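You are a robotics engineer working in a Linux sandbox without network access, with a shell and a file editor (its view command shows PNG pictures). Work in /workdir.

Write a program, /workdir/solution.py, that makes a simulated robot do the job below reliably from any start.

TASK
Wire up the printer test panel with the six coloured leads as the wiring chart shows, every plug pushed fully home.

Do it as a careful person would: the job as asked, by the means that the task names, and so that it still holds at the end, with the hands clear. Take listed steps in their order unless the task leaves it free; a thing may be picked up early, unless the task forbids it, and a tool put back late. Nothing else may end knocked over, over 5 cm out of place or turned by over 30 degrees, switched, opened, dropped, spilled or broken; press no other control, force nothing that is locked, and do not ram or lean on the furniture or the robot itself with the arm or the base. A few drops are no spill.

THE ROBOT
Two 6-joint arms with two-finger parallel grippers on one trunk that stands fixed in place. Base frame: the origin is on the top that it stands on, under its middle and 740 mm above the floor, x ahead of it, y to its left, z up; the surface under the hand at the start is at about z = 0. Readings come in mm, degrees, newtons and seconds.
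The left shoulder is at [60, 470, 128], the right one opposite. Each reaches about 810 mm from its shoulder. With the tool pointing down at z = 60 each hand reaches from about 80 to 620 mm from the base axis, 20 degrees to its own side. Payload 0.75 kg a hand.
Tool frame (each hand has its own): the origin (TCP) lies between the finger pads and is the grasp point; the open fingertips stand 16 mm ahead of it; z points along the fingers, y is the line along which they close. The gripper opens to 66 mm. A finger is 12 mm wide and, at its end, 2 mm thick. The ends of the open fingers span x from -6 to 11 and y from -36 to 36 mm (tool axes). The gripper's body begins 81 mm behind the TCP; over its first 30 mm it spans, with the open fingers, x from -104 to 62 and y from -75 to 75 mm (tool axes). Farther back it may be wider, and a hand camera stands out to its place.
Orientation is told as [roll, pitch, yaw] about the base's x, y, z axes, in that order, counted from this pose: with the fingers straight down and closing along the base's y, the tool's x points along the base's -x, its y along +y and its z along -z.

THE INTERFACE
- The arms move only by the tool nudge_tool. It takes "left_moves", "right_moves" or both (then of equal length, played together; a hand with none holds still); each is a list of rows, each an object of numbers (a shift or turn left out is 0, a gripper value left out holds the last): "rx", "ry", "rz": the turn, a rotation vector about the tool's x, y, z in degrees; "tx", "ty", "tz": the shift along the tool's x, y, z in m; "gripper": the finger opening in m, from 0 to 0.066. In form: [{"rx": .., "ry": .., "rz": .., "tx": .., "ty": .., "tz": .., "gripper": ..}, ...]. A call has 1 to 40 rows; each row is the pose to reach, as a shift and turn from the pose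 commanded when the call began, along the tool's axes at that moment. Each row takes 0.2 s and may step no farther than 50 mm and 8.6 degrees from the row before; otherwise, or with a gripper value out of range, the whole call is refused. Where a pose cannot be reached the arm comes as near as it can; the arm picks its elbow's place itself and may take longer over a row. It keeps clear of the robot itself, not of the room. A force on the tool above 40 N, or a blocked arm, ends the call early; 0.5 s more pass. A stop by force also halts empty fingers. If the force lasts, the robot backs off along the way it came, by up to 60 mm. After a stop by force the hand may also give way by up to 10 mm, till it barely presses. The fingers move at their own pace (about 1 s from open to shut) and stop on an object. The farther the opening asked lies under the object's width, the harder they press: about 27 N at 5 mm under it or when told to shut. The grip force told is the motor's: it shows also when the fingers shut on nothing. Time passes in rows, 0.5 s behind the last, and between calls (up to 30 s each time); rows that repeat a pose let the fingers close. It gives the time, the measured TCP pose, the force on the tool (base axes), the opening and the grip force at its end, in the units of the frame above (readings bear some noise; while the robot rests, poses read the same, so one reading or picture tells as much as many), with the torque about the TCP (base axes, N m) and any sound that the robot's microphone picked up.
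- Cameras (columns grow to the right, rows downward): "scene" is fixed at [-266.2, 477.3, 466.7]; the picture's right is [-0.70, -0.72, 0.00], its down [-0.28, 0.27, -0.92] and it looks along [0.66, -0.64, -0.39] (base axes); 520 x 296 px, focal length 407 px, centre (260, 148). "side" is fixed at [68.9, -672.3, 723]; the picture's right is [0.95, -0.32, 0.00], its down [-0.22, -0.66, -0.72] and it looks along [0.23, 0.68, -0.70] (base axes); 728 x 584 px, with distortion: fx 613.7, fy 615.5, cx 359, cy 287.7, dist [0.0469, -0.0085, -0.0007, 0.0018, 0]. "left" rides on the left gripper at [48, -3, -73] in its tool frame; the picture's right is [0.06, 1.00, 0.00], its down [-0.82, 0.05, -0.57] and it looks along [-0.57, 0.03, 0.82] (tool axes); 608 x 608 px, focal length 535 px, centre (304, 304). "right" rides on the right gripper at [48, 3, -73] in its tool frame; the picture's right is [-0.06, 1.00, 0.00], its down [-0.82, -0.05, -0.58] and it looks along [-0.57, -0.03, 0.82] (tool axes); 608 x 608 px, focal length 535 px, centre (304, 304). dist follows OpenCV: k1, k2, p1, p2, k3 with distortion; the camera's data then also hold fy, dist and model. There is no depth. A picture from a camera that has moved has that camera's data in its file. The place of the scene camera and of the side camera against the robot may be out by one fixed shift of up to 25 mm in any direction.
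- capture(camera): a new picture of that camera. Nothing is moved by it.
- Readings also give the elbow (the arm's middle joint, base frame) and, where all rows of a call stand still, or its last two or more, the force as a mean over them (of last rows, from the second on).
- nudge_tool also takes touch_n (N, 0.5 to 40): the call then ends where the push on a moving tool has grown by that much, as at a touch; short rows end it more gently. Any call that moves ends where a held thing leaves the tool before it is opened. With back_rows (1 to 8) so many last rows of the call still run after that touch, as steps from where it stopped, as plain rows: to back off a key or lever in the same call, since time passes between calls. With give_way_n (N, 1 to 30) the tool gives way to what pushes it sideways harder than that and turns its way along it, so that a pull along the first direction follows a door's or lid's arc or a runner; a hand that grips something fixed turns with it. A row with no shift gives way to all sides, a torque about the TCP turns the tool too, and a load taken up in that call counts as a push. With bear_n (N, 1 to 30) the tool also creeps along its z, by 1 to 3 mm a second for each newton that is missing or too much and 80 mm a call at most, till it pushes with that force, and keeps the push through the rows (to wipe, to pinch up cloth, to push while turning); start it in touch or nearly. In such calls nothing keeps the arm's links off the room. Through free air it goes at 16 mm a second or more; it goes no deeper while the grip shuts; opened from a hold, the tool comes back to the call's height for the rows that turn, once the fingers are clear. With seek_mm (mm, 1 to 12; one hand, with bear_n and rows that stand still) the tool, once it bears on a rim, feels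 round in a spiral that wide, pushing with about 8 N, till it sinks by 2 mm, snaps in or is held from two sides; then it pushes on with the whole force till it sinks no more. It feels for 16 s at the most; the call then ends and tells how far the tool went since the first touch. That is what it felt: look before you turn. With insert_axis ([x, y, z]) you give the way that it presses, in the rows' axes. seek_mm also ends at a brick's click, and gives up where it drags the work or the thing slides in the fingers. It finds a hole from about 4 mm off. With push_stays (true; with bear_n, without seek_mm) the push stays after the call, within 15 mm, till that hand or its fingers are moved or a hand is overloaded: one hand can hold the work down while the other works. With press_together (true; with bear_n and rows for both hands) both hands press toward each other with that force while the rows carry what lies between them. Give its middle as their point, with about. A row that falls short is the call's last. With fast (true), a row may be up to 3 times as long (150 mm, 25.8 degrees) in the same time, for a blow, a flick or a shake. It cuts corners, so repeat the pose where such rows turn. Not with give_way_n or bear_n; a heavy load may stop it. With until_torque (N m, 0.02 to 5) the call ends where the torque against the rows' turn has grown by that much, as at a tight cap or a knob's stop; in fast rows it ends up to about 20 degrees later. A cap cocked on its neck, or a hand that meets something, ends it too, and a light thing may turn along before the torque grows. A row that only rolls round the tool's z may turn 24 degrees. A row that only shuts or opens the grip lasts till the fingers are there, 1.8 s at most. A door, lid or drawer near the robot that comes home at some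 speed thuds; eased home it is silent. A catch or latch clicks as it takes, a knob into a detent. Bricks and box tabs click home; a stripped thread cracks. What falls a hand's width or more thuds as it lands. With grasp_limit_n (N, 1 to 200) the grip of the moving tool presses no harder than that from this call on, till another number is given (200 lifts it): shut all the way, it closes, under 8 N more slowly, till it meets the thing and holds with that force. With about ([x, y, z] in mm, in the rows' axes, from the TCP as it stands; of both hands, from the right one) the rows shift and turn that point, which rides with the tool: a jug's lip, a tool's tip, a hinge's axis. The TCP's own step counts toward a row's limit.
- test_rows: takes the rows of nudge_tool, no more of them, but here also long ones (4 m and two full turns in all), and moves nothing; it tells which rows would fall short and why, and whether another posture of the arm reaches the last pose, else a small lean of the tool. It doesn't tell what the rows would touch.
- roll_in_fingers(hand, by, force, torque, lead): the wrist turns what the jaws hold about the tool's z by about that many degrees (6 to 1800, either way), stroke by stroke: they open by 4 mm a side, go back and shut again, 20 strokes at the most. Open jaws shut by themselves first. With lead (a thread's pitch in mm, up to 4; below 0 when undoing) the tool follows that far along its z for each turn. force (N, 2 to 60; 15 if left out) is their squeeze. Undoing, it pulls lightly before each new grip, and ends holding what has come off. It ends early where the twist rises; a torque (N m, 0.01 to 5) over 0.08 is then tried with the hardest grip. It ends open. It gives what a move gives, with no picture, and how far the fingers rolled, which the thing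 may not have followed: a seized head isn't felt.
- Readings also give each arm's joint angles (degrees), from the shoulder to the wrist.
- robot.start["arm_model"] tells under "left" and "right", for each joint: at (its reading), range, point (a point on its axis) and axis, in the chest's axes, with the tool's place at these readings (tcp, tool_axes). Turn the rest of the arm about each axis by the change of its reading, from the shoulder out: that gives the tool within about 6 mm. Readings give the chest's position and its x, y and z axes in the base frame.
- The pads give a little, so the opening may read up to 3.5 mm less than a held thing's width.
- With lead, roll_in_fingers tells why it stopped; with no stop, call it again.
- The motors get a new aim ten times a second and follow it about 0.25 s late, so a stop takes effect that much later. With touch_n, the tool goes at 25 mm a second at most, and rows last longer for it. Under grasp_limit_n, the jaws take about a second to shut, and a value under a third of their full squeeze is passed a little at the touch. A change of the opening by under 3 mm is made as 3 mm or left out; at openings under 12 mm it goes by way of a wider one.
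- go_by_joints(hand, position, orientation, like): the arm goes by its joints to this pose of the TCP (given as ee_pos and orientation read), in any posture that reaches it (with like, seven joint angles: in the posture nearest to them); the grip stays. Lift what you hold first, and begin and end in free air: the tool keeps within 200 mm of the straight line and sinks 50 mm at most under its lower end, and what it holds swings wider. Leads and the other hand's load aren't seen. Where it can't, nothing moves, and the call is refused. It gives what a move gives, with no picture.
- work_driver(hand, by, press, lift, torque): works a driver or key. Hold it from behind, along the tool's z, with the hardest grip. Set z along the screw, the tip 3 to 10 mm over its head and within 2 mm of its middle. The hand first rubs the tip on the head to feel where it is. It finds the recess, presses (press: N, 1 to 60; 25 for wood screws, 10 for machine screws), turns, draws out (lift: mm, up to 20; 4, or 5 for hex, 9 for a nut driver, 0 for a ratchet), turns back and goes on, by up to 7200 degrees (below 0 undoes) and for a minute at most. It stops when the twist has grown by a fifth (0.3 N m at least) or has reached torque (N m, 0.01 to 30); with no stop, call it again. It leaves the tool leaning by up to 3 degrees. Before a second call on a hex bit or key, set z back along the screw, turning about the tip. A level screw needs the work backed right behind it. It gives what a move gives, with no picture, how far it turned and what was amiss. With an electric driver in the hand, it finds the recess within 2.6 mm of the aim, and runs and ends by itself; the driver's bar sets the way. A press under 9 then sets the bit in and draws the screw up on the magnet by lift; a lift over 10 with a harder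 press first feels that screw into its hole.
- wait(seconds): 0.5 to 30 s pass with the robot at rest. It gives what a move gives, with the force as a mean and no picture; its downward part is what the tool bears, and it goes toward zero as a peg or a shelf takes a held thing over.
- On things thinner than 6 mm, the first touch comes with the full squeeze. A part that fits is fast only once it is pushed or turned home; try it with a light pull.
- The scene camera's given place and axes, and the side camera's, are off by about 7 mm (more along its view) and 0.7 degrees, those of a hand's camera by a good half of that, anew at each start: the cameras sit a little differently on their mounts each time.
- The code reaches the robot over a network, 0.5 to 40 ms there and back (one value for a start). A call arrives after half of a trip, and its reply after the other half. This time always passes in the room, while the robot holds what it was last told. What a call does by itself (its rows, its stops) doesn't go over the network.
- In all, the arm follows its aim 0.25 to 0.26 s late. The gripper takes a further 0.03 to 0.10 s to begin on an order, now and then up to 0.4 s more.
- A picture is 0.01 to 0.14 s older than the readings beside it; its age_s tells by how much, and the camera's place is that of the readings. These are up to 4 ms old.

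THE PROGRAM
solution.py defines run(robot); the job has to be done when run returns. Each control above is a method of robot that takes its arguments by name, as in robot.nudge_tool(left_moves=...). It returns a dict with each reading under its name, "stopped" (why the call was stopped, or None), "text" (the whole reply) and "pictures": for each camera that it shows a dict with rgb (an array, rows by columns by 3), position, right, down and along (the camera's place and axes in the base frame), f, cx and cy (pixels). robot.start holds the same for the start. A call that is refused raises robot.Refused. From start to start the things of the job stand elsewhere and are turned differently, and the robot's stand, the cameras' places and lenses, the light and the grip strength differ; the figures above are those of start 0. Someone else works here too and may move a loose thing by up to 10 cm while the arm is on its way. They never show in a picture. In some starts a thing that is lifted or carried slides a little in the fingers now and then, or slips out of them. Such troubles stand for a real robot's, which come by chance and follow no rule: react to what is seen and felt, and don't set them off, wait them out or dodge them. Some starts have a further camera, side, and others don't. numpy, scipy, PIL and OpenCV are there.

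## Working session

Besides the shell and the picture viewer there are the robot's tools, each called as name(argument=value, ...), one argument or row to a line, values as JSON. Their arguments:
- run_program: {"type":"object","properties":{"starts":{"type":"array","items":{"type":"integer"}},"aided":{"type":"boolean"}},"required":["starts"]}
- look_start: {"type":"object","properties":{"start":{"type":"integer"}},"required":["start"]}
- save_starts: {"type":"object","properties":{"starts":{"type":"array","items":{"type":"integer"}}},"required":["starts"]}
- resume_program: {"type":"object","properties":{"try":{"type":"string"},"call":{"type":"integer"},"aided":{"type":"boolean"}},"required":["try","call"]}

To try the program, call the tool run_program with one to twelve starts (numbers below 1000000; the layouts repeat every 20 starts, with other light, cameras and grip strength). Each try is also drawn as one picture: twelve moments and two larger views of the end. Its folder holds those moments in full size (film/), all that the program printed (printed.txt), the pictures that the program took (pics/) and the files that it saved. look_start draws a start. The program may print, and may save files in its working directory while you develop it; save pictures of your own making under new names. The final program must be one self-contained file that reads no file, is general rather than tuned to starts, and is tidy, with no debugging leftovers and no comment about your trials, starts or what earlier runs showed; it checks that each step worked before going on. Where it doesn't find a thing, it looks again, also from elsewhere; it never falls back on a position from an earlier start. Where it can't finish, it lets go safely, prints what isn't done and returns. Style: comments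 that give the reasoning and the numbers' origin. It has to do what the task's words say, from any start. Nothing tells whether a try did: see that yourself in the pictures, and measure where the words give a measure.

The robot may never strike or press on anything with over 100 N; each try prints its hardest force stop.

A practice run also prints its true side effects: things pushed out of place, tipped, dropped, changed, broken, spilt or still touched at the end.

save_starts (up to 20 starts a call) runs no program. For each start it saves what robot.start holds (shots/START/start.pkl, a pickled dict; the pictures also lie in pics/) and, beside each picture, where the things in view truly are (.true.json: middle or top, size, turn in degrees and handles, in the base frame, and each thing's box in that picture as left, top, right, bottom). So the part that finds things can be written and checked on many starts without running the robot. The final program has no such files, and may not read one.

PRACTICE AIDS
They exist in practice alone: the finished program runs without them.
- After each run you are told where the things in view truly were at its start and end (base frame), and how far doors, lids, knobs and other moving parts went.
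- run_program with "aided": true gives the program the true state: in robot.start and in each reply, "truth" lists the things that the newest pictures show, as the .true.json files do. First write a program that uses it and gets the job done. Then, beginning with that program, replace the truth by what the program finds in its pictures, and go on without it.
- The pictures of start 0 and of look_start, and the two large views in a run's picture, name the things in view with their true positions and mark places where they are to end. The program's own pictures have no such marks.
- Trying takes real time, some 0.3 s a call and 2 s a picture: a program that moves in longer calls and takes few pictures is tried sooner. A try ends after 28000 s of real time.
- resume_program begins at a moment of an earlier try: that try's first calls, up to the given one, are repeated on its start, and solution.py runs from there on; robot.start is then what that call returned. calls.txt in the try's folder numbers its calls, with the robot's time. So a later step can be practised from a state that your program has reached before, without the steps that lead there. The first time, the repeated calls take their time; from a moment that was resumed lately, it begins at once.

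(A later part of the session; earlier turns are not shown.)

View /workdir/tmp/sheet0.png

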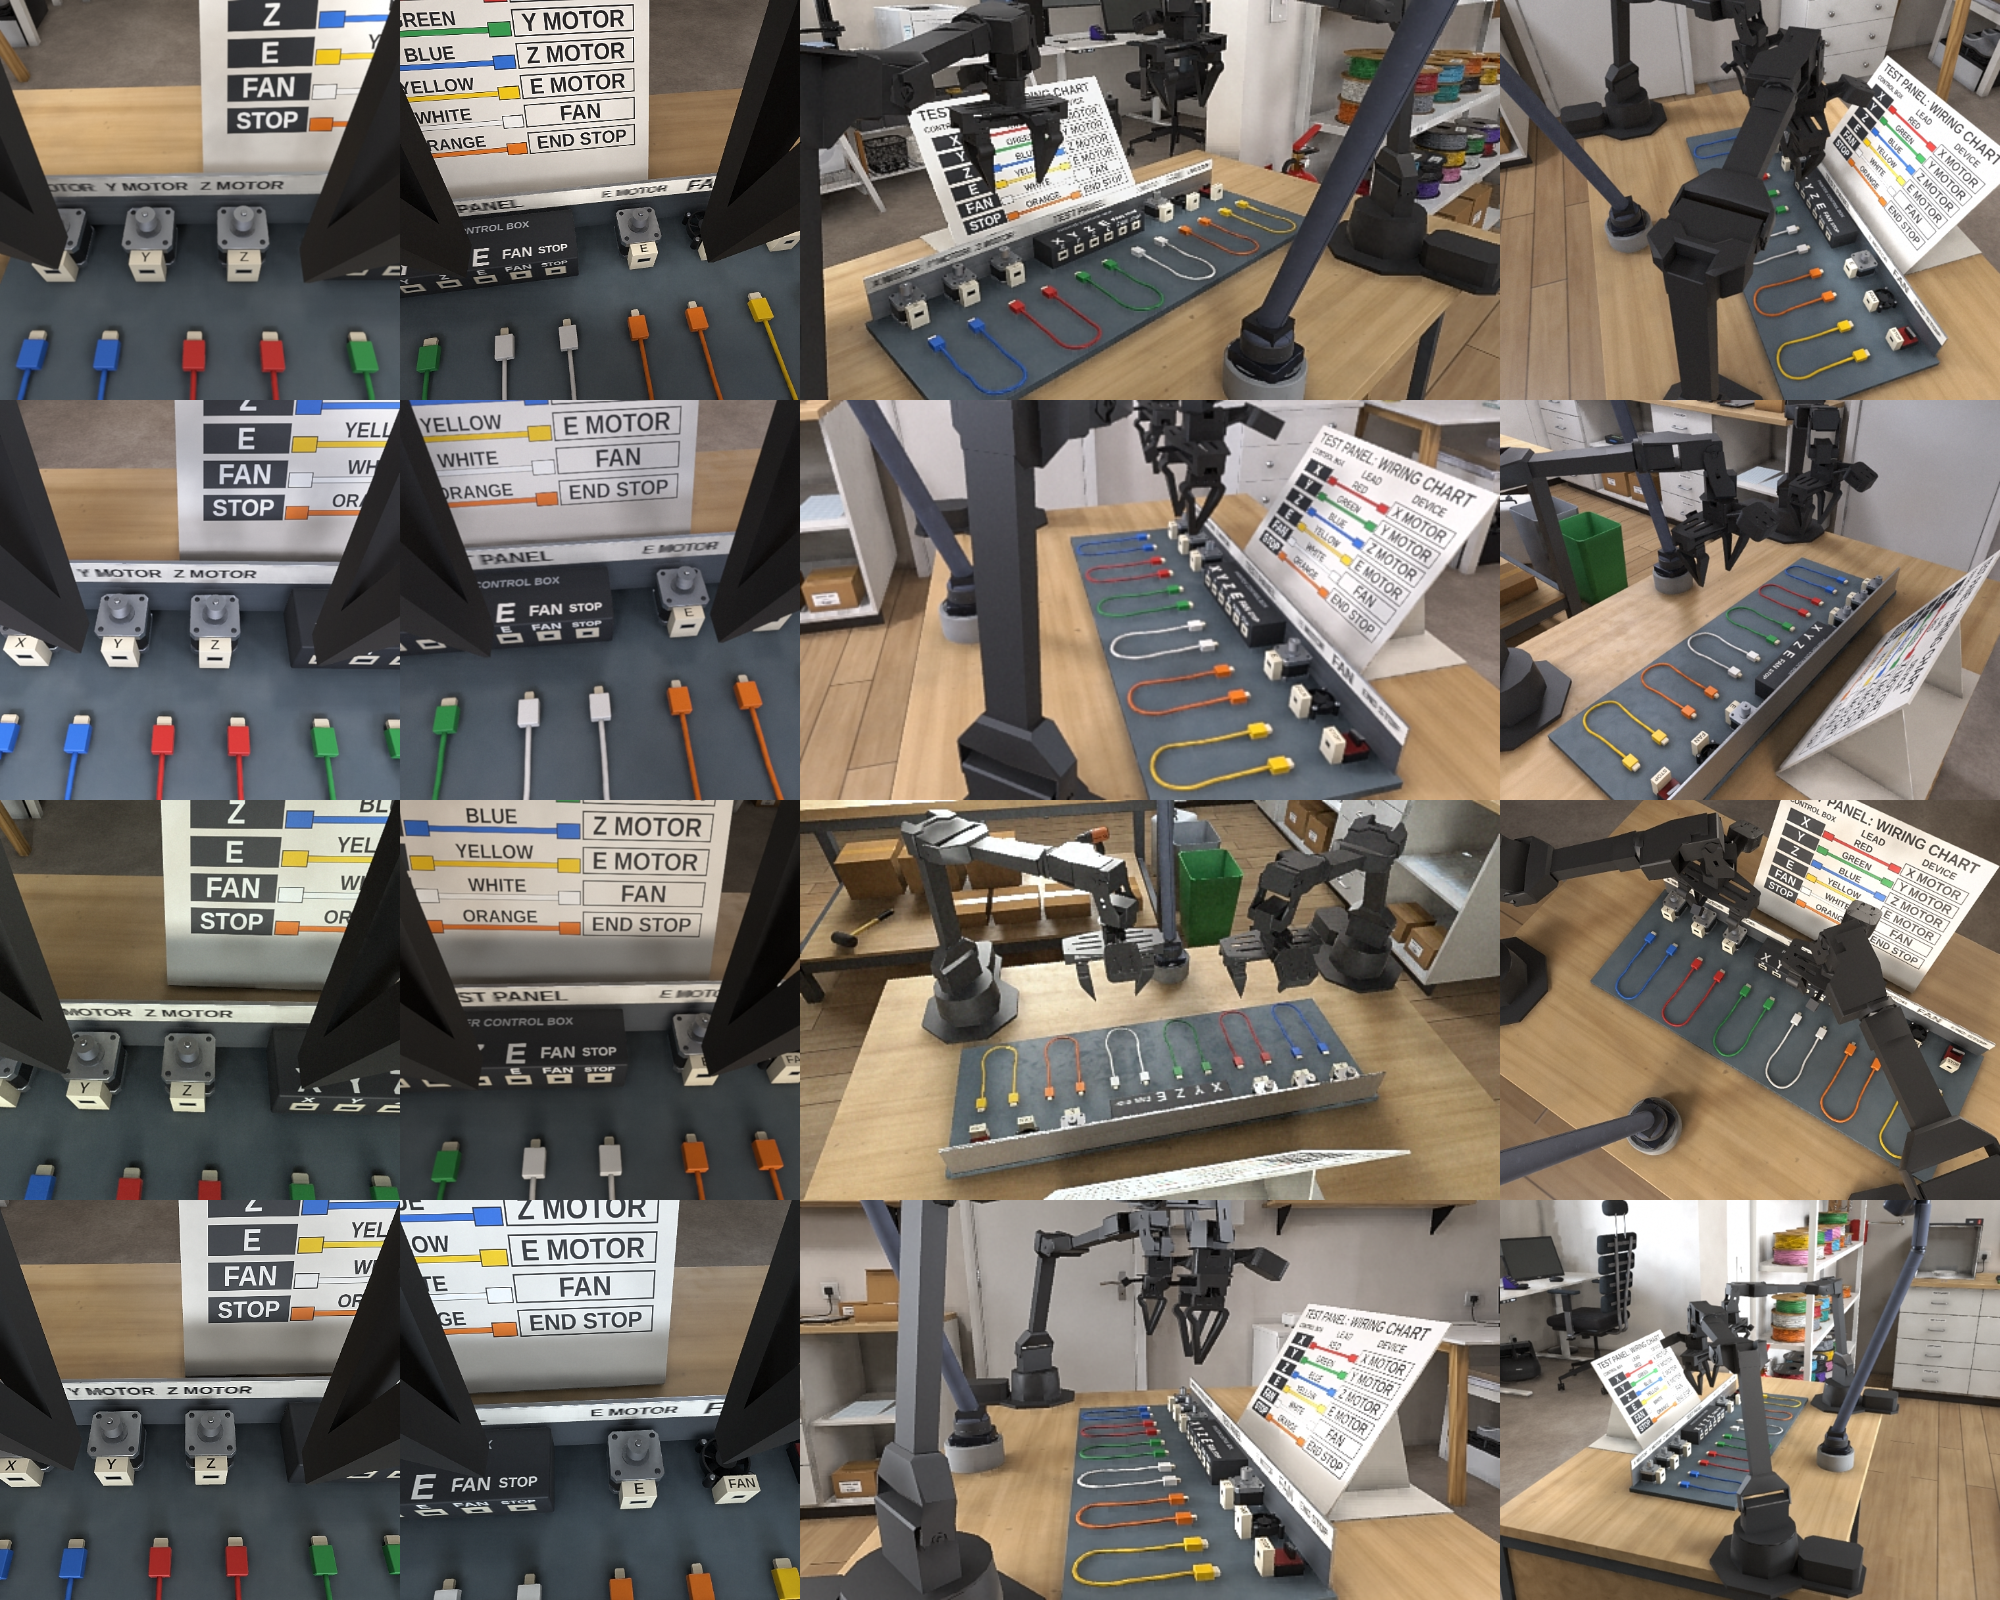

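View /workdir/tmp/sheet4.png

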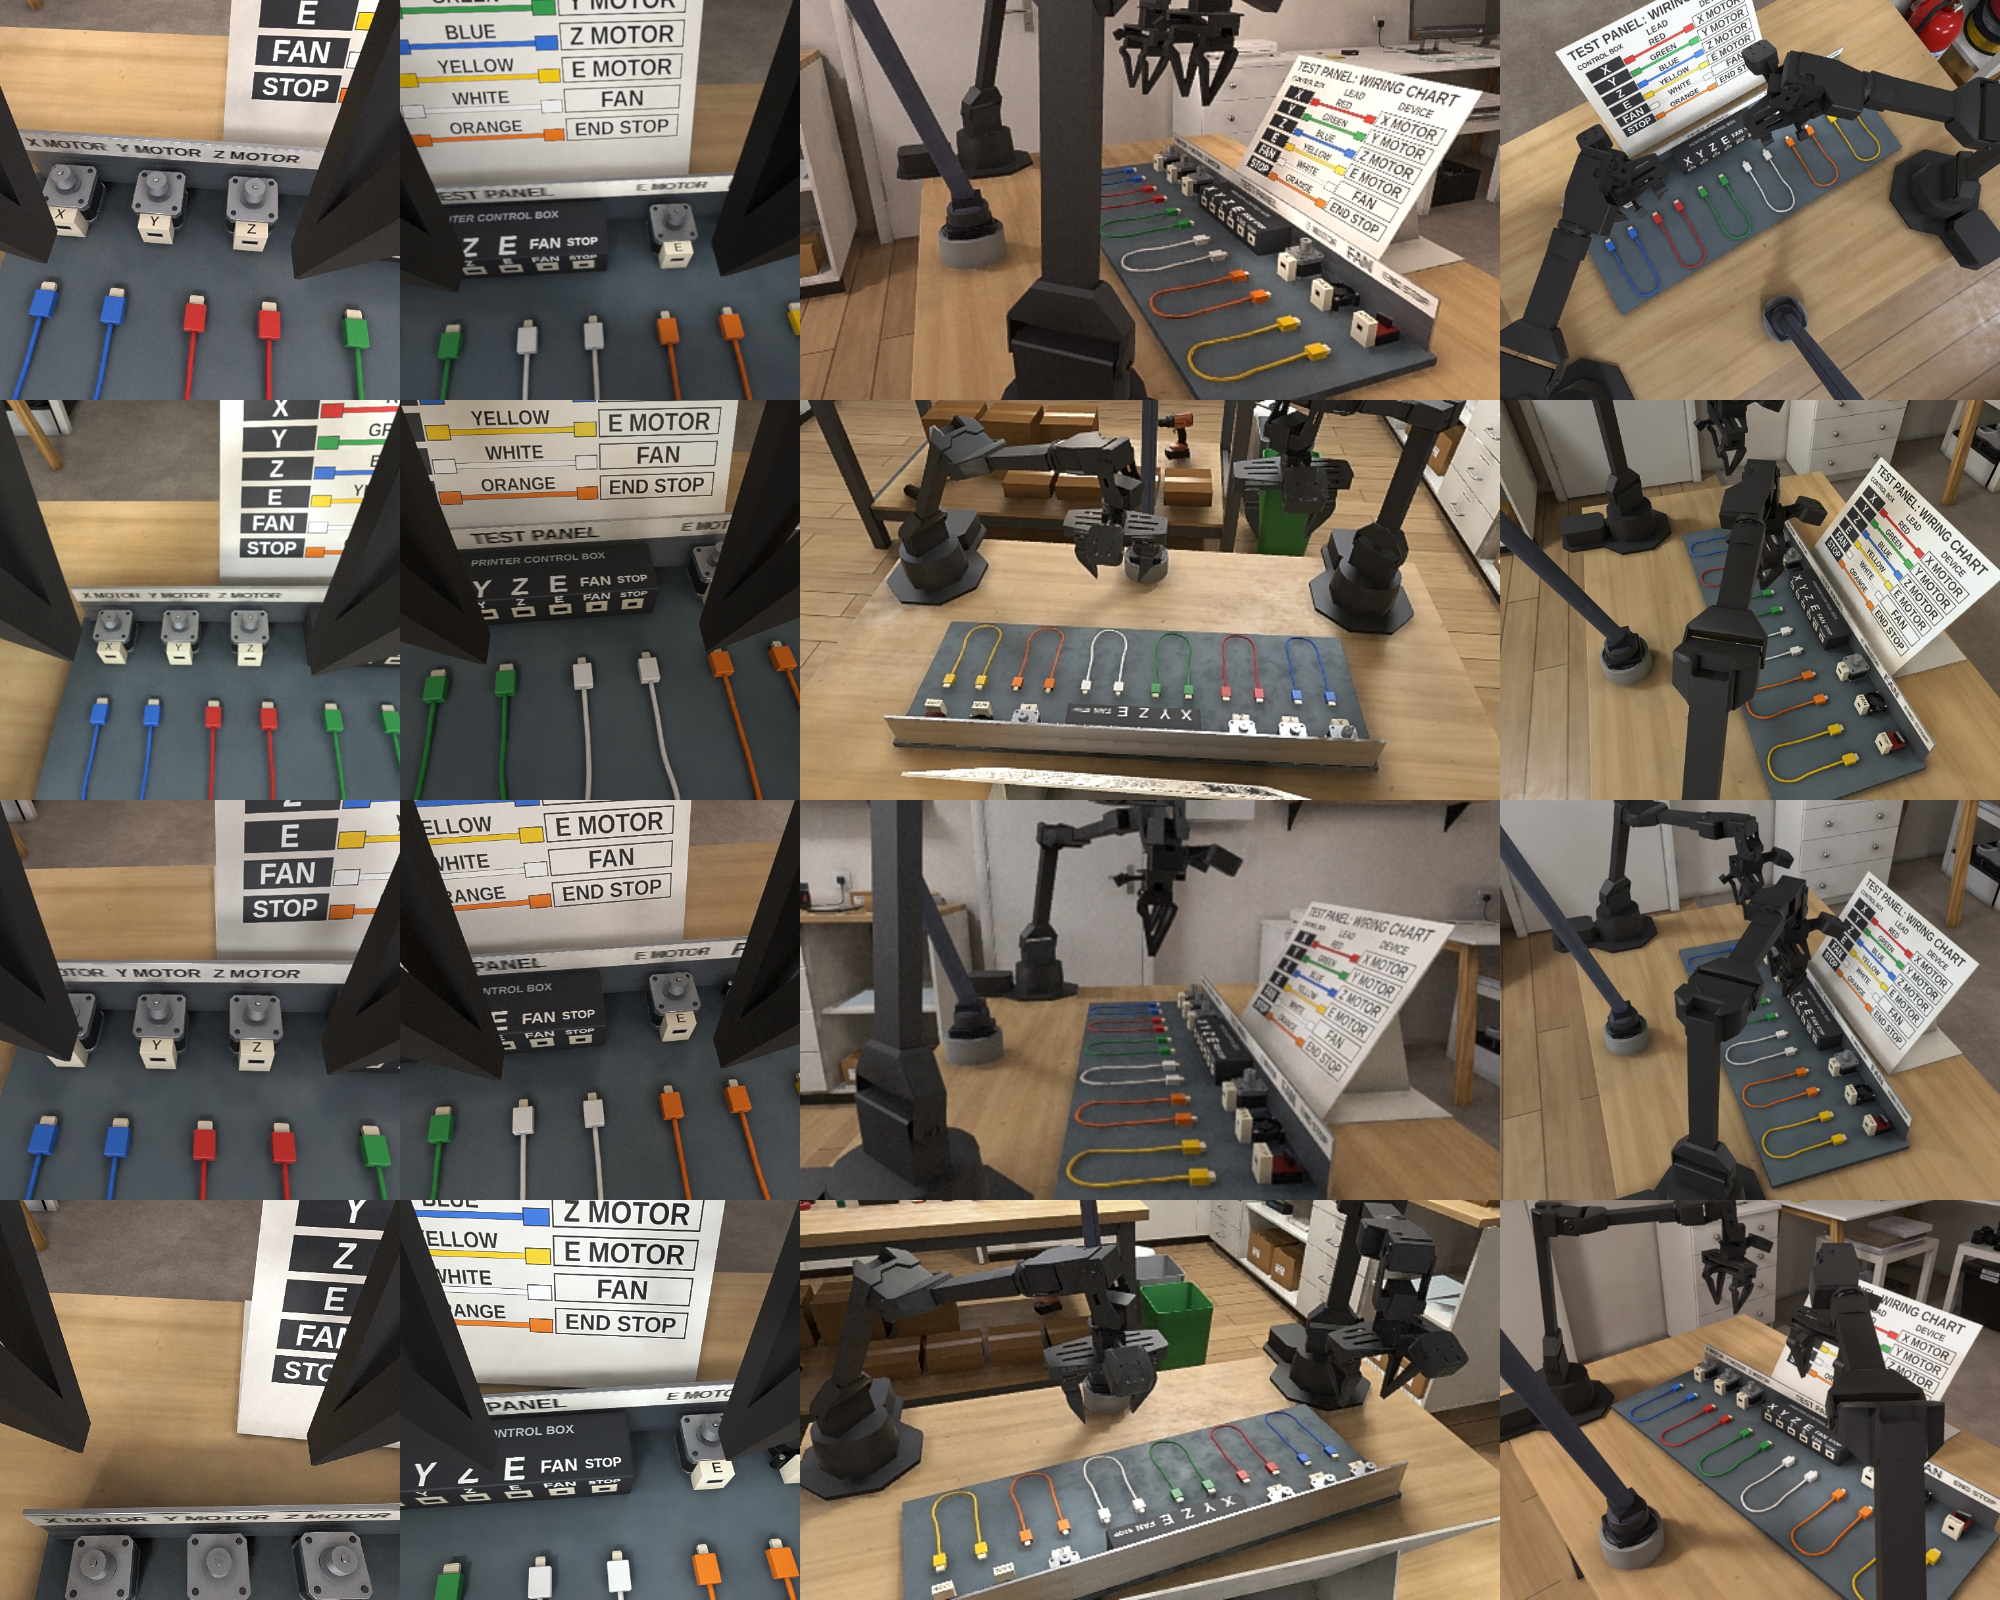

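```bash
cd /workdir && python3 -c "
import json,glob,pickle,cv2,numpy as np,os
rows=[]
for k in range(8,20,3):
    ims=[]
    for s in range(k,k+3):
        d=pickle.load(open(f'shots/{s}/start.pkl','rb'))
        P=d['pictures']
        ims+=[cv2.resize(P[c]['rgb'][::-1,::-1],(300,300),interpolation=cv2.INTER_AREA) for c in ('left','right')]
    rows.append(np.hstack(ims))
cv2.imwrite(f'tmp/a.png',np.vstack(rows)[:,:,::-1])
for s in range(20):
    d=pickle.load(open(f'shots/{s}/start.pkl','rb'))
    P=d['pictures']
    print(s,[(c,P[c]['f'],P[c]['cx'],P[c]['cy'],P[c]['rgb'].shape,P[c].get('dist')) for c in ('left','right')])
"

```

```text
0 [('left', 534.8, 304.0, 304.0, (608, 608, 3), None), ('right', 534.8, 304.0, 304.0, (608, 608, 3), None)]
1 [('left', 534.8, 304.0, 304.0, (608, 608, 3), None), ('right', 534.8, 304.0, 304.0, (608, 608, 3), None)]
2 [('left', 534.8, 304.0, 304.0, (608, 608, 3), None), ('right', 534.8, 304.0, 304.0, (608, 608, 3), None)]
3 [('left', 534.8, 304.0, 304.0, (608, 608, 3), None), ('right', 534.8, 304.0, 304.0, (608, 608, 3), None)]
4 [('left', 534.8, 304.0, 304.0, (608, 608, 3), None), ('right', 534.8, 304.0, 304.0, (608, 608, 3), None)]
5 [('left', 534.8, 304.0, 304.0, (608, 608, 3), None), ('right', 534.8, 304.0, 304.0, (608, 608, 3), None)]
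6 [('left', 534.8, 304.0, 304.0, (608, 608, 3), None), ('right', 534.8, 304.0, 304.0, (608, 608, 3), None)]
7 [('left', 534.8, 304.0, 304.0, (608, 608, 3), None), ('right', 534.8, 304.0, 304.0, (608, 608, 3), None)]
8 [('left', 534.8, 304.0, 304.0, (608, 608, 3), None), ('right', 534.8, 304.0, 304.0, (608, 608, 3), None)]
9 [('left', 534.8, 304.0, 304.0, (608, 608, 3), None), ('right', 534.8, 304.0, 304.0, (608, 608, 3), None)]
10 [('left', 534.8, 304.0, 304.0, (608, 608, 3), None), ('right', 534.8, 304.0, 304.0, (608, 608, 3), None)]
11 [('left', 534.8, 304.0, 304.0, (608, 608, 3), None), ('right', 534.8, 304.0, 304.0, (608, 608, 3), None)]
12 [('left', 534.8, 304.0, 304.0, (608, 608, 3), None), ('right', 534.8, 304.0, 304.0, (608, 608, 3), None)]
13 [('left', 534.8, 304.0, 304.0, (608, 608, 3), None), ('right', 534.8, 304.0, 304.0, (608, 608, 3), None)]
14 [('left', 534.8, 304.0, 304.0, (608, 608, 3), None), ('right', 534.8, 304.0, 304.0, (608, 608, 3), None)]
15 [('left', 534.8, 304.0, 304.0, (608, 608, 3), None), ('right', 534.8, 304.0, 304.0, (608, 608, 3), None)]
16 [('left', 534.8, 304.0, 304.0, (608, 608, 3), None), ('right', 534.8, 304.0, 304.0, (608, 608, 3), None)]
17 [('left', 534.8, 304.0, 304.0, (608, 608, 3), None), ('right', 534.8, 304.0, 304.0, (608, 608, 3), None)]
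18 [('left', 534.8, 304.0, 304.0, (608, 608, 3), None), ('right', 534.8, 304.0, 304.0, (608, 608, 3), None)]
19 [('left', 534.8, 304.0, 304.0, (608, 608, 3), None), ('right', 534.8, 304.0, 304.0, (608, 608, 3), None)]
```

View /workdir/tmp/a.png

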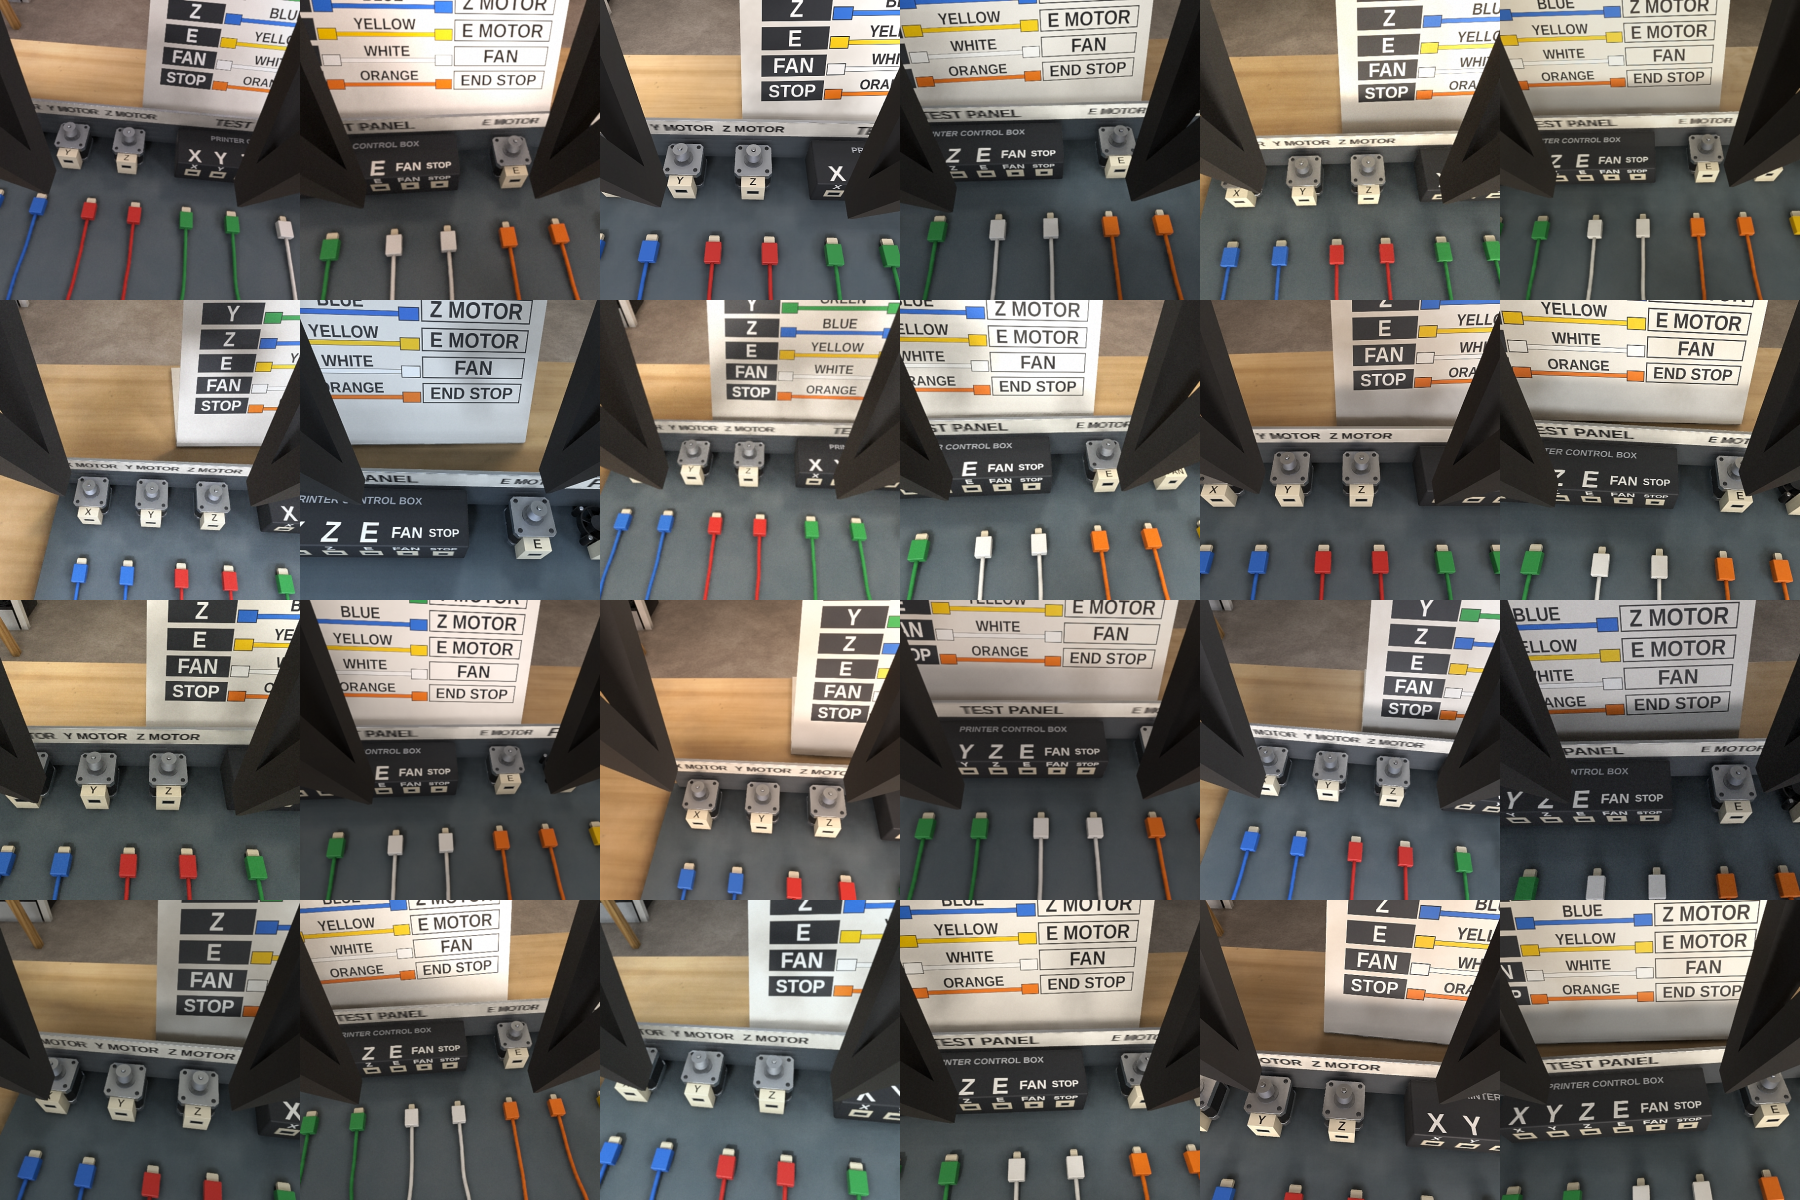

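```bash
cd /workdir && mkdir -p dev && cat > dev/base.py <<'EOF'
import time, pickle, os, sys
import numpy as np, cv2
from scipy.spatial.transform import Rotation as Rot
R0=np.diag([-1.,1.,-1.])
def ori(rpy): return Rot.from_euler('xyz',rpy,degrees=True).as_matrix()@R0
def rpy(R): return Rot.from_matrix(R@R0).as_euler('xyz',degrees=True)
LOG=[]
class Arm:
    def __init__(s,robot,side):
        s.robot=robot; s.side=side; s.r=robot.start
        s.p=np.array(s.r[side+'_ee_pos'],float); s.R=ori(s.r[side+'_orientation'])
    @property
    def pos(s): return np.array(s.r[s.side+'_ee_pos'],float)
    @property
    def rot(s): return ori(s.r[s.side+'_orientation'])
    def row(s,p,R,grip=None):
        t=s.R.T@(p-s.p)/1000; w=Rot.from_matrix(s.R.T@R).as_rotvec(degrees=True)
        d=dict(tx=t[0],ty=t[1],tz=t[2],rx=w[0],ry=w[1],rz=w[2])
        d={k:float(v) for k,v in d.items()}
        if grip is not None: d['gripper']=grip/1000
        return d
    def go(s,p=None,R=None,grip=None,step=25,hold=0,tag='',**kw):
        p=s.p.copy() if p is None else np.array(p,float); R=s.R.copy() if R is None else R
        w=Rot.from_matrix(s.R.T@R).as_rotvec()
        n=int(max(1,np.ceil(np.linalg.norm(p-s.p)/step),np.ceil(np.degrees(np.linalg.norm(w))/6)))
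        rows=[s.row(s.p+(p-s.p)*k/n,s.R@Rot.from_rotvec(w*k/n).as_matrix(),grip) for k in range(1,n+1)]
        rows+=[rows[-1]]*hold
        t=time.time()
        s.r=s.robot.nudge_tool(**{s.side+'_moves':rows},**kw)
        s.p,s.R=p,R
        s.note(tag,time.time()-t)
        return s.r
    def note(s,tag,dt=0):
        r=s.r; h=s.side
        print(f"{tag:10s} t={r['time_s']:.1f} rt={dt:.1f} cmd",np.round(s.p,1),np.round(rpy(s.R),1),'err',np.round(s.pos-s.p,1),np.round(np.array(r[h+'_orientation'])-rpy(s.R),1),'F',r[h+'_ft_force'],'g',r[h+'_grip_width'],r[h+'_finger_force'],r['stopped'] or '')
        LOG.append(dict(tag=tag,side=h,p=s.p.copy(),R=s.R.copy(),r={k:v for k,v in r.items() if k!='pictures'}))
    def look(s,tag='look'):
        t=time.time()
        r=s.robot.capture(camera=s.side)
        pic=dict(r['pictures'][s.side])
        print('   capture',tag,f'{time.time()-t:.1f}')
        LOG.append(dict(tag=tag,side=s.side,p=s.p.copy(),R=s.R.copy(),pic=pic,r={k:v for k,v in r.items() if k!='pictures'},last={k:v for k,v in s.r.items() if k!='pictures'}))
        return pic
def save(): pickle.dump(LOG,open('log.pkl','wb'))
EOF
cat dev/base.py > solution.py; cat >> solution.py <<'EOF'
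def run(robot):
    print(os.getcwd(), [m for m in dir(robot) if not m.startswith('_')])
    L=Arm(robot,'left'); Rr=Arm(robot,'right')
    r=Rr.go([300,-300,230],ori([0,0,0]),tag='park')
    print(r['text']); print(list(r.keys()), type(r['pictures']), list(r['pictures']))
    t=time.time(); r=robot.capture(camera='left'); print(r['text'],list(r.keys()),time.time()-t)
    for p,o in [([330,165,130],[0,0,0]),([370,165,70],[0,0,0]),([360,165,70],[0,-30,0]),([370,230,60],[0,-30,0]),([370,100,60],[0,-30,0]),([370,-20,60],[0,-30,0]),([340,-60,100],[0,-20,0]),([350,11,60],[0,0,0]),([250,100,200],[0,20,0])]:
        L.go(p,ori(o),hold=2,tag='mv'); L.look()
    L.go([280,250,230],ori([0,0,0]))
    for p,o in [([330,-325,130],[0,0,0]),([370,-390,60],[0,-30,0]),([370,-325,60],[0,-30,0]),([370,-260,60],[0,-30,0]),([370,-140,60],[0,-30,0]),([340,-100,100],[0,-20,0]),([350,-113,60],[0,0,0])]:
        Rr.go(p,ori(o),hold=2,tag='mv'); Rr.look()
    for ax in range(3):
        for sgn in (1,-1):
            for k in range(6):
                d=np.zeros(3); d[ax]=sgn*1.5
                Rr.go(Rr.p+d,tag=f'st{ax}{sgn}')
    save()
EOF
```

```text
(no output)
```

run_program(
  starts=[0],
  aided=true,
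)

```text
start 0: the program ran to its end; ended at 58 s after 71 calls; force stops 0; side effects: none; picture: runs/002_start0/film.png
truly, at the start (base frame, mm): red lead middle [266.0, 107.0, 15.0]; red lead plug middle [351.0, 135.0, 17.0], turned -90.0 degrees; red lead plug middle [351.0, 77.0, 17.0], turned -90.0 degrees; green lead middle [266.0, -18.0, 15.0]; green lead plug middle [351.0, 11.0, 17.0], turned -90.0 degrees; green lead plug middle [350.0, -47.0, 17.0], turned -90.0 degrees; blue lead middle [265.0, 230.0, 15.0]; blue lead plug middle [351.0, 259.0, 17.0], turned -90.0 degrees; blue lead plug middle [351.0, 201.0, 17.0], turned -90.0 degrees; yellow lead middle [266.0, -390.0, 15.0]; yellow lead plug middle [350.0, -361.0, 17.0], turned -90.0 degrees; yellow lead plug middle [350.0, -419.0, 17.0], turned -90.0 degrees; white lead middle [266.0, -142.0, 15.0]; white lead plug middle [350.0, -113.0, 17.0], turned -90.0 degrees; white lead plug middle [350.0, -171.0, 17.0], turned -90.0 degrees; orange lead middle [266.0, -266.0, 15.0]
truly, at the end (base frame, mm): red lead middle [266.0, 107.0, 15.0]; red lead plug middle [351.0, 135.0, 17.0], turned -90.0 degrees; red lead plug middle [351.0, 77.0, 17.0], turned -90.0 degrees; green lead middle [266.0, -18.0, 15.0]; green lead plug middle [351.0, 11.0, 17.0], turned -90.0 degrees; green lead plug middle [350.0, -47.0, 17.0], turned -90.0 degrees; blue lead middle [265.0, 230.0, 15.0]; blue lead plug middle [351.0, 259.0, 17.0], turned -90.0 degrees; blue lead plug middle [351.0, 201.0, 17.0], turned -90.0 degrees; yellow lead middle [266.0, -390.0, 15.0]; yellow lead plug middle [350.0, -361.0, 17.0], turned -90.0 degrees; yellow lead plug middle [350.0, -419.0, 17.0], turned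 -90.0 degrees; white lead middle [266.0, -142.0, 15.0]; white lead plug middle [350.0, -113.0, 17.0], turned -90.0 degrees; white lead plug middle [350.0, -171.0, 17.0], turned -90.0 degrees; orange lead middle [266.0, -266.0, 15.0]
1, -0.5] g 65.9 0.1 
st11       t=45.5 rt=0.5 cmd [ 350. -104.   60.] [0. 0. 0.] err [ 1.3 -3.1  0.1] [-0.3  0.   0.1] F [-1.8, -3.0, -0.2] g 65.9 0.1 
st1-1      t=46.2 rt=0.5 cmd [ 350.  -105.5   60. ] [0. 0. 0.] err [ 1.5 -1.2  0. ] [-0.2 -0.1  0.1] F [-1.5, -0.9, 0.7] g 65.9 0.0 
st1-1      t=47.0 rt=0.5 cmd [ 350. -107.   60.] [0. 0. 0.] err [1.7 0.7 0. ] [-0.1 -0.1  0.1] F [0.5, -0.4, 1.3] g 65.9 0.0 
st1-1      t=47.7 rt=0.5 cmd [ 350.  -108.5   60. ] [0. 0. 0.] err [ 1.1  1.3 -1.9] [-0.2 -0.1  0.1] F [1.1, 1.4, 0.1] g 65.9 0.0 
st1-1      t=48.4 rt=0.5 cmd [ 350. -110.   60.] [0. 0. 0.] err [ 0.8  2.4 -2.3] [-0.3  0.   0.1] F [1.8, 1.6, -0.5] g 65.9 0.0 
st1-1      t=49.1 rt=0.6 cmd [ 350.  -111.5   60. ] [0. 0. 0.] err [-0.3  2.5 -3.7] [-0.4  0.1  0.1] F [1.8, 2.3, -1.0] g 65.9 0.0 
st1-1      t=49.8 rt=0.6 cmd [ 350. -113.   60.] [0. 0. 0.] err [ 0.4  2.5 -4.6] [-0.5  0.2 -0.1] F [1.6, 2.8, -0.2] g 65.9 0.1 
st21       t=50.5 rt=0.5 cmd [ 350.  -113.    61.5] [0. 0. 0.] err [-0.4  1.4 -7.2] [-0.7  0.4 -0.1] F [1.4, 3.5, 0.7] g 65.9 0.0 
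st21       t=51.2 rt=0.5 cmd [ 350. -113.   63.] [0. 0. 0.] err [-0.3  1.2 -7.2] [-0.6  0.3 -0.1] F [2.7, 3.2, -0.7] g 65.9 0.1 
st21       t=52.0 rt=0.5 cmd [ 350.  -113.    64.5] [0. 0. 0.] err [-1.   0.3 -8.5] [-0.9  0.5 -0.1] F [1.1, 1.4, -1.3] g 65.9 0.1 
st21       t=52.7 rt=0.5 cmd [ 350. -113.   66.] [0. 0. 0.] err [-1.4 -0.4 -9.5] [-1.1  0.7 -0.1] F [0.3, 0.5, -1.5] g 65.9 0.0 
st21       t=53.4 rt=0.5 cmd [ 350.  -113.    67.5] [0. 0. 0.] err [ -1.7  -0.8 -10.4] [-1.1  0.7 -0.1] F [0.2, 0.7, -0.8] g 65.9 0.0 
st21       t=54.1 rt=0.5 cmd [ 350. -113.   69.] [0. 0. 0.] err [ -2.3  -1.4 -11.5] [-1.3  0.8 -0.1] F [0.0, 0.8, -1.0] g 65.9 0.0 
st2-1      t=54.8 rt=0.6 cmd [ 350.  -113.    67.5] [0. 0. 0.] err [-2.  -1.1 -8.5] [-1.2  0.7 -0.1] F [0.9, 0.4, -1.9] g 65.9 0.2 
st2-1      t=55.5 rt=0.5 cmd [ 350. -113.   66.] [0. 0. 0.] err [-1.5 -0.7 -7. ] [-1.   0.6 -0.1] F [0.2, 0.0, -2.1] g 65.9 0.0 
st2-1      t=56.2 rt=0.5 cmd [ 350.  -113.    64.5] [0. 0. 0.] err [-0.7  0.5 -5.5] [-0.7  0.4 -0.1] F [0.8, 1.8, 0.1] g 65.9 0.0 
st2-1      t=57.0 rt=0.5 cmd [ 350. -113.   63.] [0. 0. 0.] err [-0.3  0.9 -3.9] [-0.5  0.2 -0.1] F [0.0, 1.6, -0.2] g 65.9 0.0 
st2-1      t=57.7 rt=0.5 cmd [ 350.  -113.    61.5] [0. 0. 0.] err [ 0.1  1.3 -2.4] [-0.4  0.1 -0.1] F [1.6, 1.7, 0.0] g 65.9 0.1 
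st2-1      t=58.4 rt=0.5 cmd [ 350. -113.   60.] [0. 0. 0.] err [ 0.5  1.8 -1. ] [-0.2  0.  -0.1] F [1.6, 2.4, 0.2] g 65.9 0.0
```

```bash
cd /workdir && ls -R runs/002_start0 | head -60 | tr '\n' ' ' && cut -c1-220 runs/002_start0/printed.txt | grep -v '   capture' | head -90; head -5 runs/002_start0/calls.txt | cut -c1-300; grep capture runs/002_start0/printed.txt | head -3
```

```text
runs/002_start0: calls.txt film film.png log.pkl pics printed.txt solution.py  runs/002_start0/film: 00_0s.png 01_5s.png 02_11s.png 03_16s.png 04_22s.png 05_27s.png 06_33s.png 07_38s.png 08_43s.png 09_48s.png 10_54s.png 11_58s.png  runs/002_start0/pics: 000_left.json 000_left.png 000_right.json 000_right.png 000_scene.json 000_scene.png 000_side.json 000_side.png 002_left.json 002_left.png 004_left.json 004_left.png 007_left.json 007_left.png 009_left.json 009_left.png 011_left.json 011_left.png 014_left.json 014_left.png 016_left.json 016_left.png 018_left.json 018_left.png 021_left.json 021_left.png 023_left.json 023_left.png 027_right.json 027_right.png 029_right.json 029_right.png 031_right.json 031_right.png 034_right.json 034_right.png /workdir/runs/002_start0 ['Refused', 'start']
park       t=1.8 rt=1.3 cmd [ 300. -300.  230.] [0. 0. 0.] err [1.2 1.8 1.2] [0.1 0.1 0.1] F [3.0, 1.7, 0.6] g 65.9 0.1 
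time_s: 1.8
left_ee_pos: [327.1, 133.1, 228.9]
left_orientation: [0.9, 0.7, -0.3]
left_ft_force: [1.3, -0.6, 0.6]
left_moment: [0.0, 0.05, 0.01]
left_grip_width: 65.9
left_finger_force: 0.0
left_joint angles: [51.6, 15.0, 0.0, 69.9, 0.0, 96.2, 51.2]
left_elbow: [144.0, 364.0, 402.0]
right_ee_pos: [301.2, -298.2, 231.2]
right_orientation: [0.1, 0.1, 0.1]
right_ft_force: [3.0, 1.7, 0.6]
right_moment: [-0.03, 0.02, -0.04]
right_grip_width: 65.9
right_finger_force: 0.1
right_joint angles: [35.4, -11.9, 0.0, 102.5, 0.1, 89.5, 35.3]
right_elbow: [56.8, -472.0, 434.1]
right joints allow a turn about the tool's z of: [140.0, -210.0]
chest position: [0.1, -0.2, 128.1]
chest axes: [[1.0, 0.0, 0.0], [0.0, 1.0, 0.0], [0.0, 0.0, 1.0]]
['stopped', 'text', 'time_s', 'left_ee_pos', 'left_orientation', 'left_ft_force', 'left_moment', 'left_grip_width', 'left_finger_force', 'left_joint angles', 'left_elbow', 'right_ee_pos', 'right_orientation', 'right_ft_f
taken ['stopped', 'text', 'taken', 'truth', 'pictures'] 0.6517393589019775
mv         t=3.7 rt=1.4 cmd [330. 165. 130.] [0. 0. 0.] err [ 0.  -2.1 -3.4] [ 0.3  0.3 -0.1] F [1.0, -1.5, -0.9] g 65.9 0.0 
mv         t=5.3 rt=1.1 cmd [370. 165.  70.] [0. 0. 0.] err [-2.5  0.5  0.6] [ 0.1  0.2 -0.1] F [-1.2, 0.6, 1.3] g 65.9 0.1 
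mv         t=7.2 rt=1.5 cmd [360. 165.  70.] [  0. -30.   0.] err [ 2.1 -0.1 -2.9] [0.1 0.5 0.2] F [2.6, -3.2, -0.6] g 65.9 0.1 
mv         t=8.7 rt=1.1 cmd [370. 230.  60.] [  0. -30.   0.] err [ 0.4 -1.3 -0.7] [-0.1  0.2  0.3] F [1.7, -2.7, -1.0] g 65.9 0.1 
mv         t=10.9 rt=1.6 cmd [370. 100.  60.] [  0. -30.   0.] err [0.5 3.5 0.5] [ 0.4 -0.2 -0.2] F [-1.3, 2.9, -0.2] g 65.9 0.0 
mv         t=12.8 rt=1.3 cmd [370. -20.  60.] [  0. -30.   0.] err [ 2.   3.4 -0.5] [ 0.3 -0.2  0.3] F [-1.7, 4.4, -0.1] g 65.9 0.2 
mv         t=14.3 rt=1.0 cmd [340. -60. 100.] [  0. -20.   0.] err [2.3 2.6 0.3] [ 0.4 -0.1  0.1] F [-2.9, 6.5, -0.3] g 65.9 0.0 
mv         t=16.1 rt=1.2 cmd [350.  11.  60.] [0. 0. 0.] err [ 0.9 -1.9 -9.1] [0.9 0.2 0.1] F [3.4, -6.0, -0.2] g 65.9 0.1 
mv         t=18.6 rt=1.9 cmd [250. 100. 200.] [ 0. 20.  0.] err [ 1.6 -3.9 -4.7] [ 0.5 -0.3 -0.1] F [2.8, -4.0, 0.9] g 65.9 0.1 
           t=20.5 rt=1.3 cmd [280. 250. 230.] [0. 0. 0.] err [-0.8 -3.  -0.7] [-0.2  0.2  0.2] F [2.0, -2.4, 0.6] g 65.9 0.1 
mv         t=22.5 rt=1.3 cmd [ 330. -325.  130.] [0. 0. 0.] err [-0.5  1.3  4.9] [ 0.6 -0.5  0.2] F [-0.2, 0.5, 1.9] g 65.9 0.1 
mv         t=24.4 rt=1.3 cmd [ 370. -390.   60.] [  0. -30.   0.] err [3.6 3.7 3.6] [ 0.6 -0.5 -0.1] F [0.1, -0.6, 1.3] g 65.9 0.0 
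mv         t=25.9 rt=1.0 cmd [ 370. -325.   60.] [  0. -30.   0.] err [-1.7 -0.7 -0.3] [ 0.   0.3 -0.1] F [-0.7, -2.5, -0.2] g 65.9 0.1 
mv         t=27.5 rt=1.0 cmd [ 370. -260.   60.] [  0. -30.   0.] err [-0.8  0.   0. ] [-0.2  0.2  0. ] F [-0.8, -1.9, 0.0] g 65.9 0.1 
mv         t=29.4 rt=1.2 cmd [ 370. -140.   60.] [  0. -30.   0.] err [ 0.8 -2.7  0.4] [-0.7 -0.   0.5] F [-0.3, -3.5, 0.3] g 65.9 0.1 
mv         t=30.9 rt=0.9 cmd [ 340. -100.  100.] [  0. -20.   0.] err [ 0.2 -4.1 -0.4] [-0.1 -0.  -0.6] F [-1.6, -3.0, 0.2] g 65.9 0.0 
mv         t=32.7 rt=1.2 cmd [ 350. -113.   60.] [0. 0. 0.] err [-1.9 -0.4 -0.1] [-0.3  0.  -0.1] F [-3.2, -3.3, -0.4] g 65.9 0.1 
st01       t=33.4 rt=0.5 cmd [ 351.5 -113.    60. ] [0. 0. 0.] err [-3.1 -0.1  0.3] [-0.3  0.  -0.1] F [-1.9, -3.1, -0.5] g 65.9 0.0 
st01       t=34.1 rt=0.5 cmd [ 353. -113.   60.] [0. 0. 0.] err [-2.5  0.5  0.3] [-0.3  0.   0. ] F [-2.7, -1.7, 0.6] g 65.9 0.1 
st01       t=34.8 rt=0.5 cmd [ 354.5 -113.    60. ] [0. 0. 0.] err [-2.7 -0.1  0.9] [-0.2 -0.1 -0.1] F [-3.2, -2.3, -0.9] g 65.9 0.0 
st01       t=35.5 rt=0.6 cmd [ 356. -113.   60.] [0. 0. 0.] err [-1.4  0.   0.6] [-0.2  0.  -0.1] F [-2.5, -2.3, -0.6] g 65.9 0.0 
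st01       t=36.2 rt=0.5 cmd [ 357.5 -113.    60. ] [0. 0. 0.] err [-1.9 -0.2  0.1] [-0.2  0.  -0.1] F [-3.2, -2.4, -0.7] g 65.9 0.0 
st01       t=37.0 rt=0.5 cmd [ 359. -113.   60.] [0. 0. 0.] err [-2.3 -0.3 -0.3] [-0.2  0.  -0.1] F [-3.3, -2.0, -0.5] g 65.9 0.0 
st0-1      t=37.7 rt=0.5 cmd [ 357.5 -113.    60. ] [0. 0. 0.] err [-0.8 -0.3 -0.2] [-0.2  0.  -0.1] F [-2.3, -1.9, -0.6] g 65.9 0.0 
st0-1      t=38.4 rt=0.7 cmd [ 356. -113.   60.] [0. 0. 0.] err [ 0.8 -0.3 -0.2] [-0.2  0.  -0.1] F [-0.2, -0.2, 0.5] g 65.9 0.0 
st0-1      t=39.1 rt=0.5 cmd [ 354.5 -113.    60. ] [0. 0. 0.] err [ 2.4  0.  -0.3] [-0.2 -0.1 -0.1] F [0.4, 1.5, 0.6] g 65.9 0.0 
st0-1      t=39.8 rt=0.5 cmd [ 353. -113.   60.] [0. 0. 0.] err [ 2.7 -0.5 -1.9] [-0.3  0.   0. ] F [2.5, 1.8, 0.2] g 65.9 0.0 
st0-1      t=40.5 rt=0.5 cmd [ 351.5 -113.    60. ] [0. 0. 0.] err [ 3.   0.2 -2.1] [-0.3  0.   0.1] F [1.3, 1.3, 0.3] g 65.9 0.1 
st0-1      t=41.3 rt=0.5 cmd [ 350. -113.   60.] [0. 0. 0.] err [ 3.2 -0.5 -3.5] [-0.5  0.2  0.1] F [2.0, 2.9, 0.2] g 65.9 0.0 
st11       t=42.0 rt=0.5 cmd [ 350.  -111.5   60. ] [0. 0. 0.] err [ 2.1 -1.1 -3.5] [-0.5  0.2  0.1] F [1.4, 0.7, -0.4] g 65.9 0.1 
st11       t=42.7 rt=0.5 cmd [ 350. -110.   60.] [0. 0. 0.] err [ 1.6 -2.3 -3.4] [-0.5  0.2  0.1] F [-1.1, -1.5, -0.1] g 65.9 0.0 
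st11       t=43.4 rt=0.5 cmd [ 350.  -108.5   60. ] [0. 0. 0.] err [ 0.1 -3.4 -3. ] [-0.6  0.3  0.1] F [-1.4, -2.2, -0.5] g 65.9 0.1 
st11       t=44.1 rt=0.4 cmd [ 350. -107.   60.] [0. 0. 0.] err [ 0.6 -2.7 -1.1] [-0.4  0.1  0.1] F [-1.6, -2.7, -1.1] g 65.9 0.0 
st11       t=44.8 rt=0.5 cmd [ 350.  -105.5   60. ] [0. 0. 0.] err [ 0.5 -2.7  0.4] [-0.2  0.   0.1] F [-1.5, -3.1, -0.5] g 65.9 0.1 
st11       t=45.5 rt=0.5 cmd [ 350. -104.   60.] [0. 0. 0.] err [ 1.3 -3.1  0.1] [-0.3  0.   0.1] F [-1.8, -3.0, -0.2] g 65.9 0.1 
st1-1      t=46.2 rt=0.5 cmd [ 350.  -105.5   60. ] [0. 0. 0.] err [ 1.5 -1.2  0. ] [-0.2 -0.1  0.1] F [-1.5, -0.9, 0.7] g 65.9 0.0 
st1-1      t=47.0 rt=0.5 cmd [ 350. -107.   60.] [0. 0. 0.] err [1.7 0.7 0. ] [-0.1 -0.1  0.1] F [0.5, -0.4, 1.3] g 65.9 0.0 
st1-1      t=47.7 rt=0.5 cmd [ 350.  -108.5   60. ] [0. 0. 0.] err [ 1.1  1.3 -1.9] [-0.2 -0.1  0.1] F [1.1, 1.4, 0.1] g 65.9 0.0 
st1-1      t=48.4 rt=0.5 cmd [ 350. -110.   60.] [0. 0. 0.] err [ 0.8  2.4 -2.3] [-0.3  0.   0.1] F [1.8, 1.6, -0.5] g 65.9 0.0 
st1-1      t=49.1 rt=0.6 cmd [ 350.  -111.5   60. ] [0. 0. 0.] err [-0.3  2.5 -3.7] [-0.4  0.1  0.1] F [1.8, 2.3, -1.0] g 65.9 0.0 
st1-1      t=49.8 rt=0.6 cmd [ 350. -113.   60.] [0. 0. 0.] err [ 0.4  2.5 -4.6] [-0.5  0.2 -0.1] F [1.6, 2.8, -0.2] g 65.9 0.1 
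st21       t=50.5 rt=0.5 cmd [ 350.  -113.    61.5] [0. 0. 0.] err [-0.4  1.4 -7.2] [-0.7  0.4 -0.1] F [1.4, 3.5, 0.7] g 65.9 0.0 
st21       t=51.2 rt=0.5 cmd [ 350. -113.   63.] [0. 0. 0.] err [-0.3  1.2 -7.2] [-0.6  0.3 -0.1] F [2.7, 3.2, -0.7] g 65.9 0.1 
st21       t=52.0 rt=0.5 cmd [ 350.  -113.    64.5] [0. 0. 0.] err [-1.   0.3 -8.5] [-0.9  0.5 -0.1] F [1.1, 1.4, -1.3] g 65.9 0.1 
st21       t=52.7 rt=0.5 cmd [ 350. -113.   66.] [0. 0. 0.] err [-1.4 -0.4 -9.5] [-1.1  0.7 -0.1] F [0.3, 0.5, -1.5] g 65.9 0.0 
st21       t=53.4 rt=0.5 cmd [ 350.  -113.    67.5] [0. 0. 0.] err [ -1.7  -0.8 -10.4] [-1.1  0.7 -0.1] F [0.2, 0.7, -0.8] g 65.9 0.0 
st21       t=54.1 rt=0.5 cmd [ 350. -113.   69.] [0. 0. 0.] err [ -2.3  -1.4 -11.5] [-1.3  0.8 -0.1] F [0.0, 0.8, -1.0] g 65.9 0.0 
st2-1      t=54.8 rt=0.6 cmd [ 350.  -113.    67.5] [0. 0. 0.] err [-2.  -1.1 -8.5] [-1.2  0.7 -0.1] F [0.9, 0.4, -1.9] g 65.9 0.2 
st2-1      t=55.5 rt=0.5 cmd [ 350. -113.   66.] [0. 0. 0.] err [-1.5 -0.7 -7. ] [-1.   0.6 -0.1] F [0.2, 0.0, -2.1] g 65.9 0.0 
st2-1      t=56.2 rt=0.5 cmd [ 350.  -113.    64.5] [0. 0. 0.] err [-0.7  0.5 -5.5] [-0.7  0.4 -0.1] F [0.8, 1.8, 0.1] g 65.9 0.0 
st2-1      t=57.0 rt=0.5 cmd [ 350. -113.   63.] [0. 0. 0.] err [-0.3  0.9 -3.9] [-0.5  0.2 -0.1] F [0.0, 1.6, -0.2] g 65.9 0.0 
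st2-1      t=57.7 rt=0.5 cmd [ 350.  -113.    61.5] [0. 0. 0.] err [ 0.1  1.3 -2.4] [-0.4  0.1 -0.1] F [1.6, 1.7, 0.0] g 65.9 0.1 
st2-1      t=58.4 rt=0.5 cmd [ 350. -113.   60.] [0. 0. 0.] err [ 0.5  1.8 -1. ] [-0.2  0.  -0.1] F [1.6, 2.4, 0.2] g 65.9 0.0 
1 1.8 s nudge_tool
2 1.8 s capture
3 3.7 s nudge_tool
4 3.7 s capture
5 5.3 s nudge_tool
   capture look 0.6
   capture look 0.7
   capture look 1.0
```

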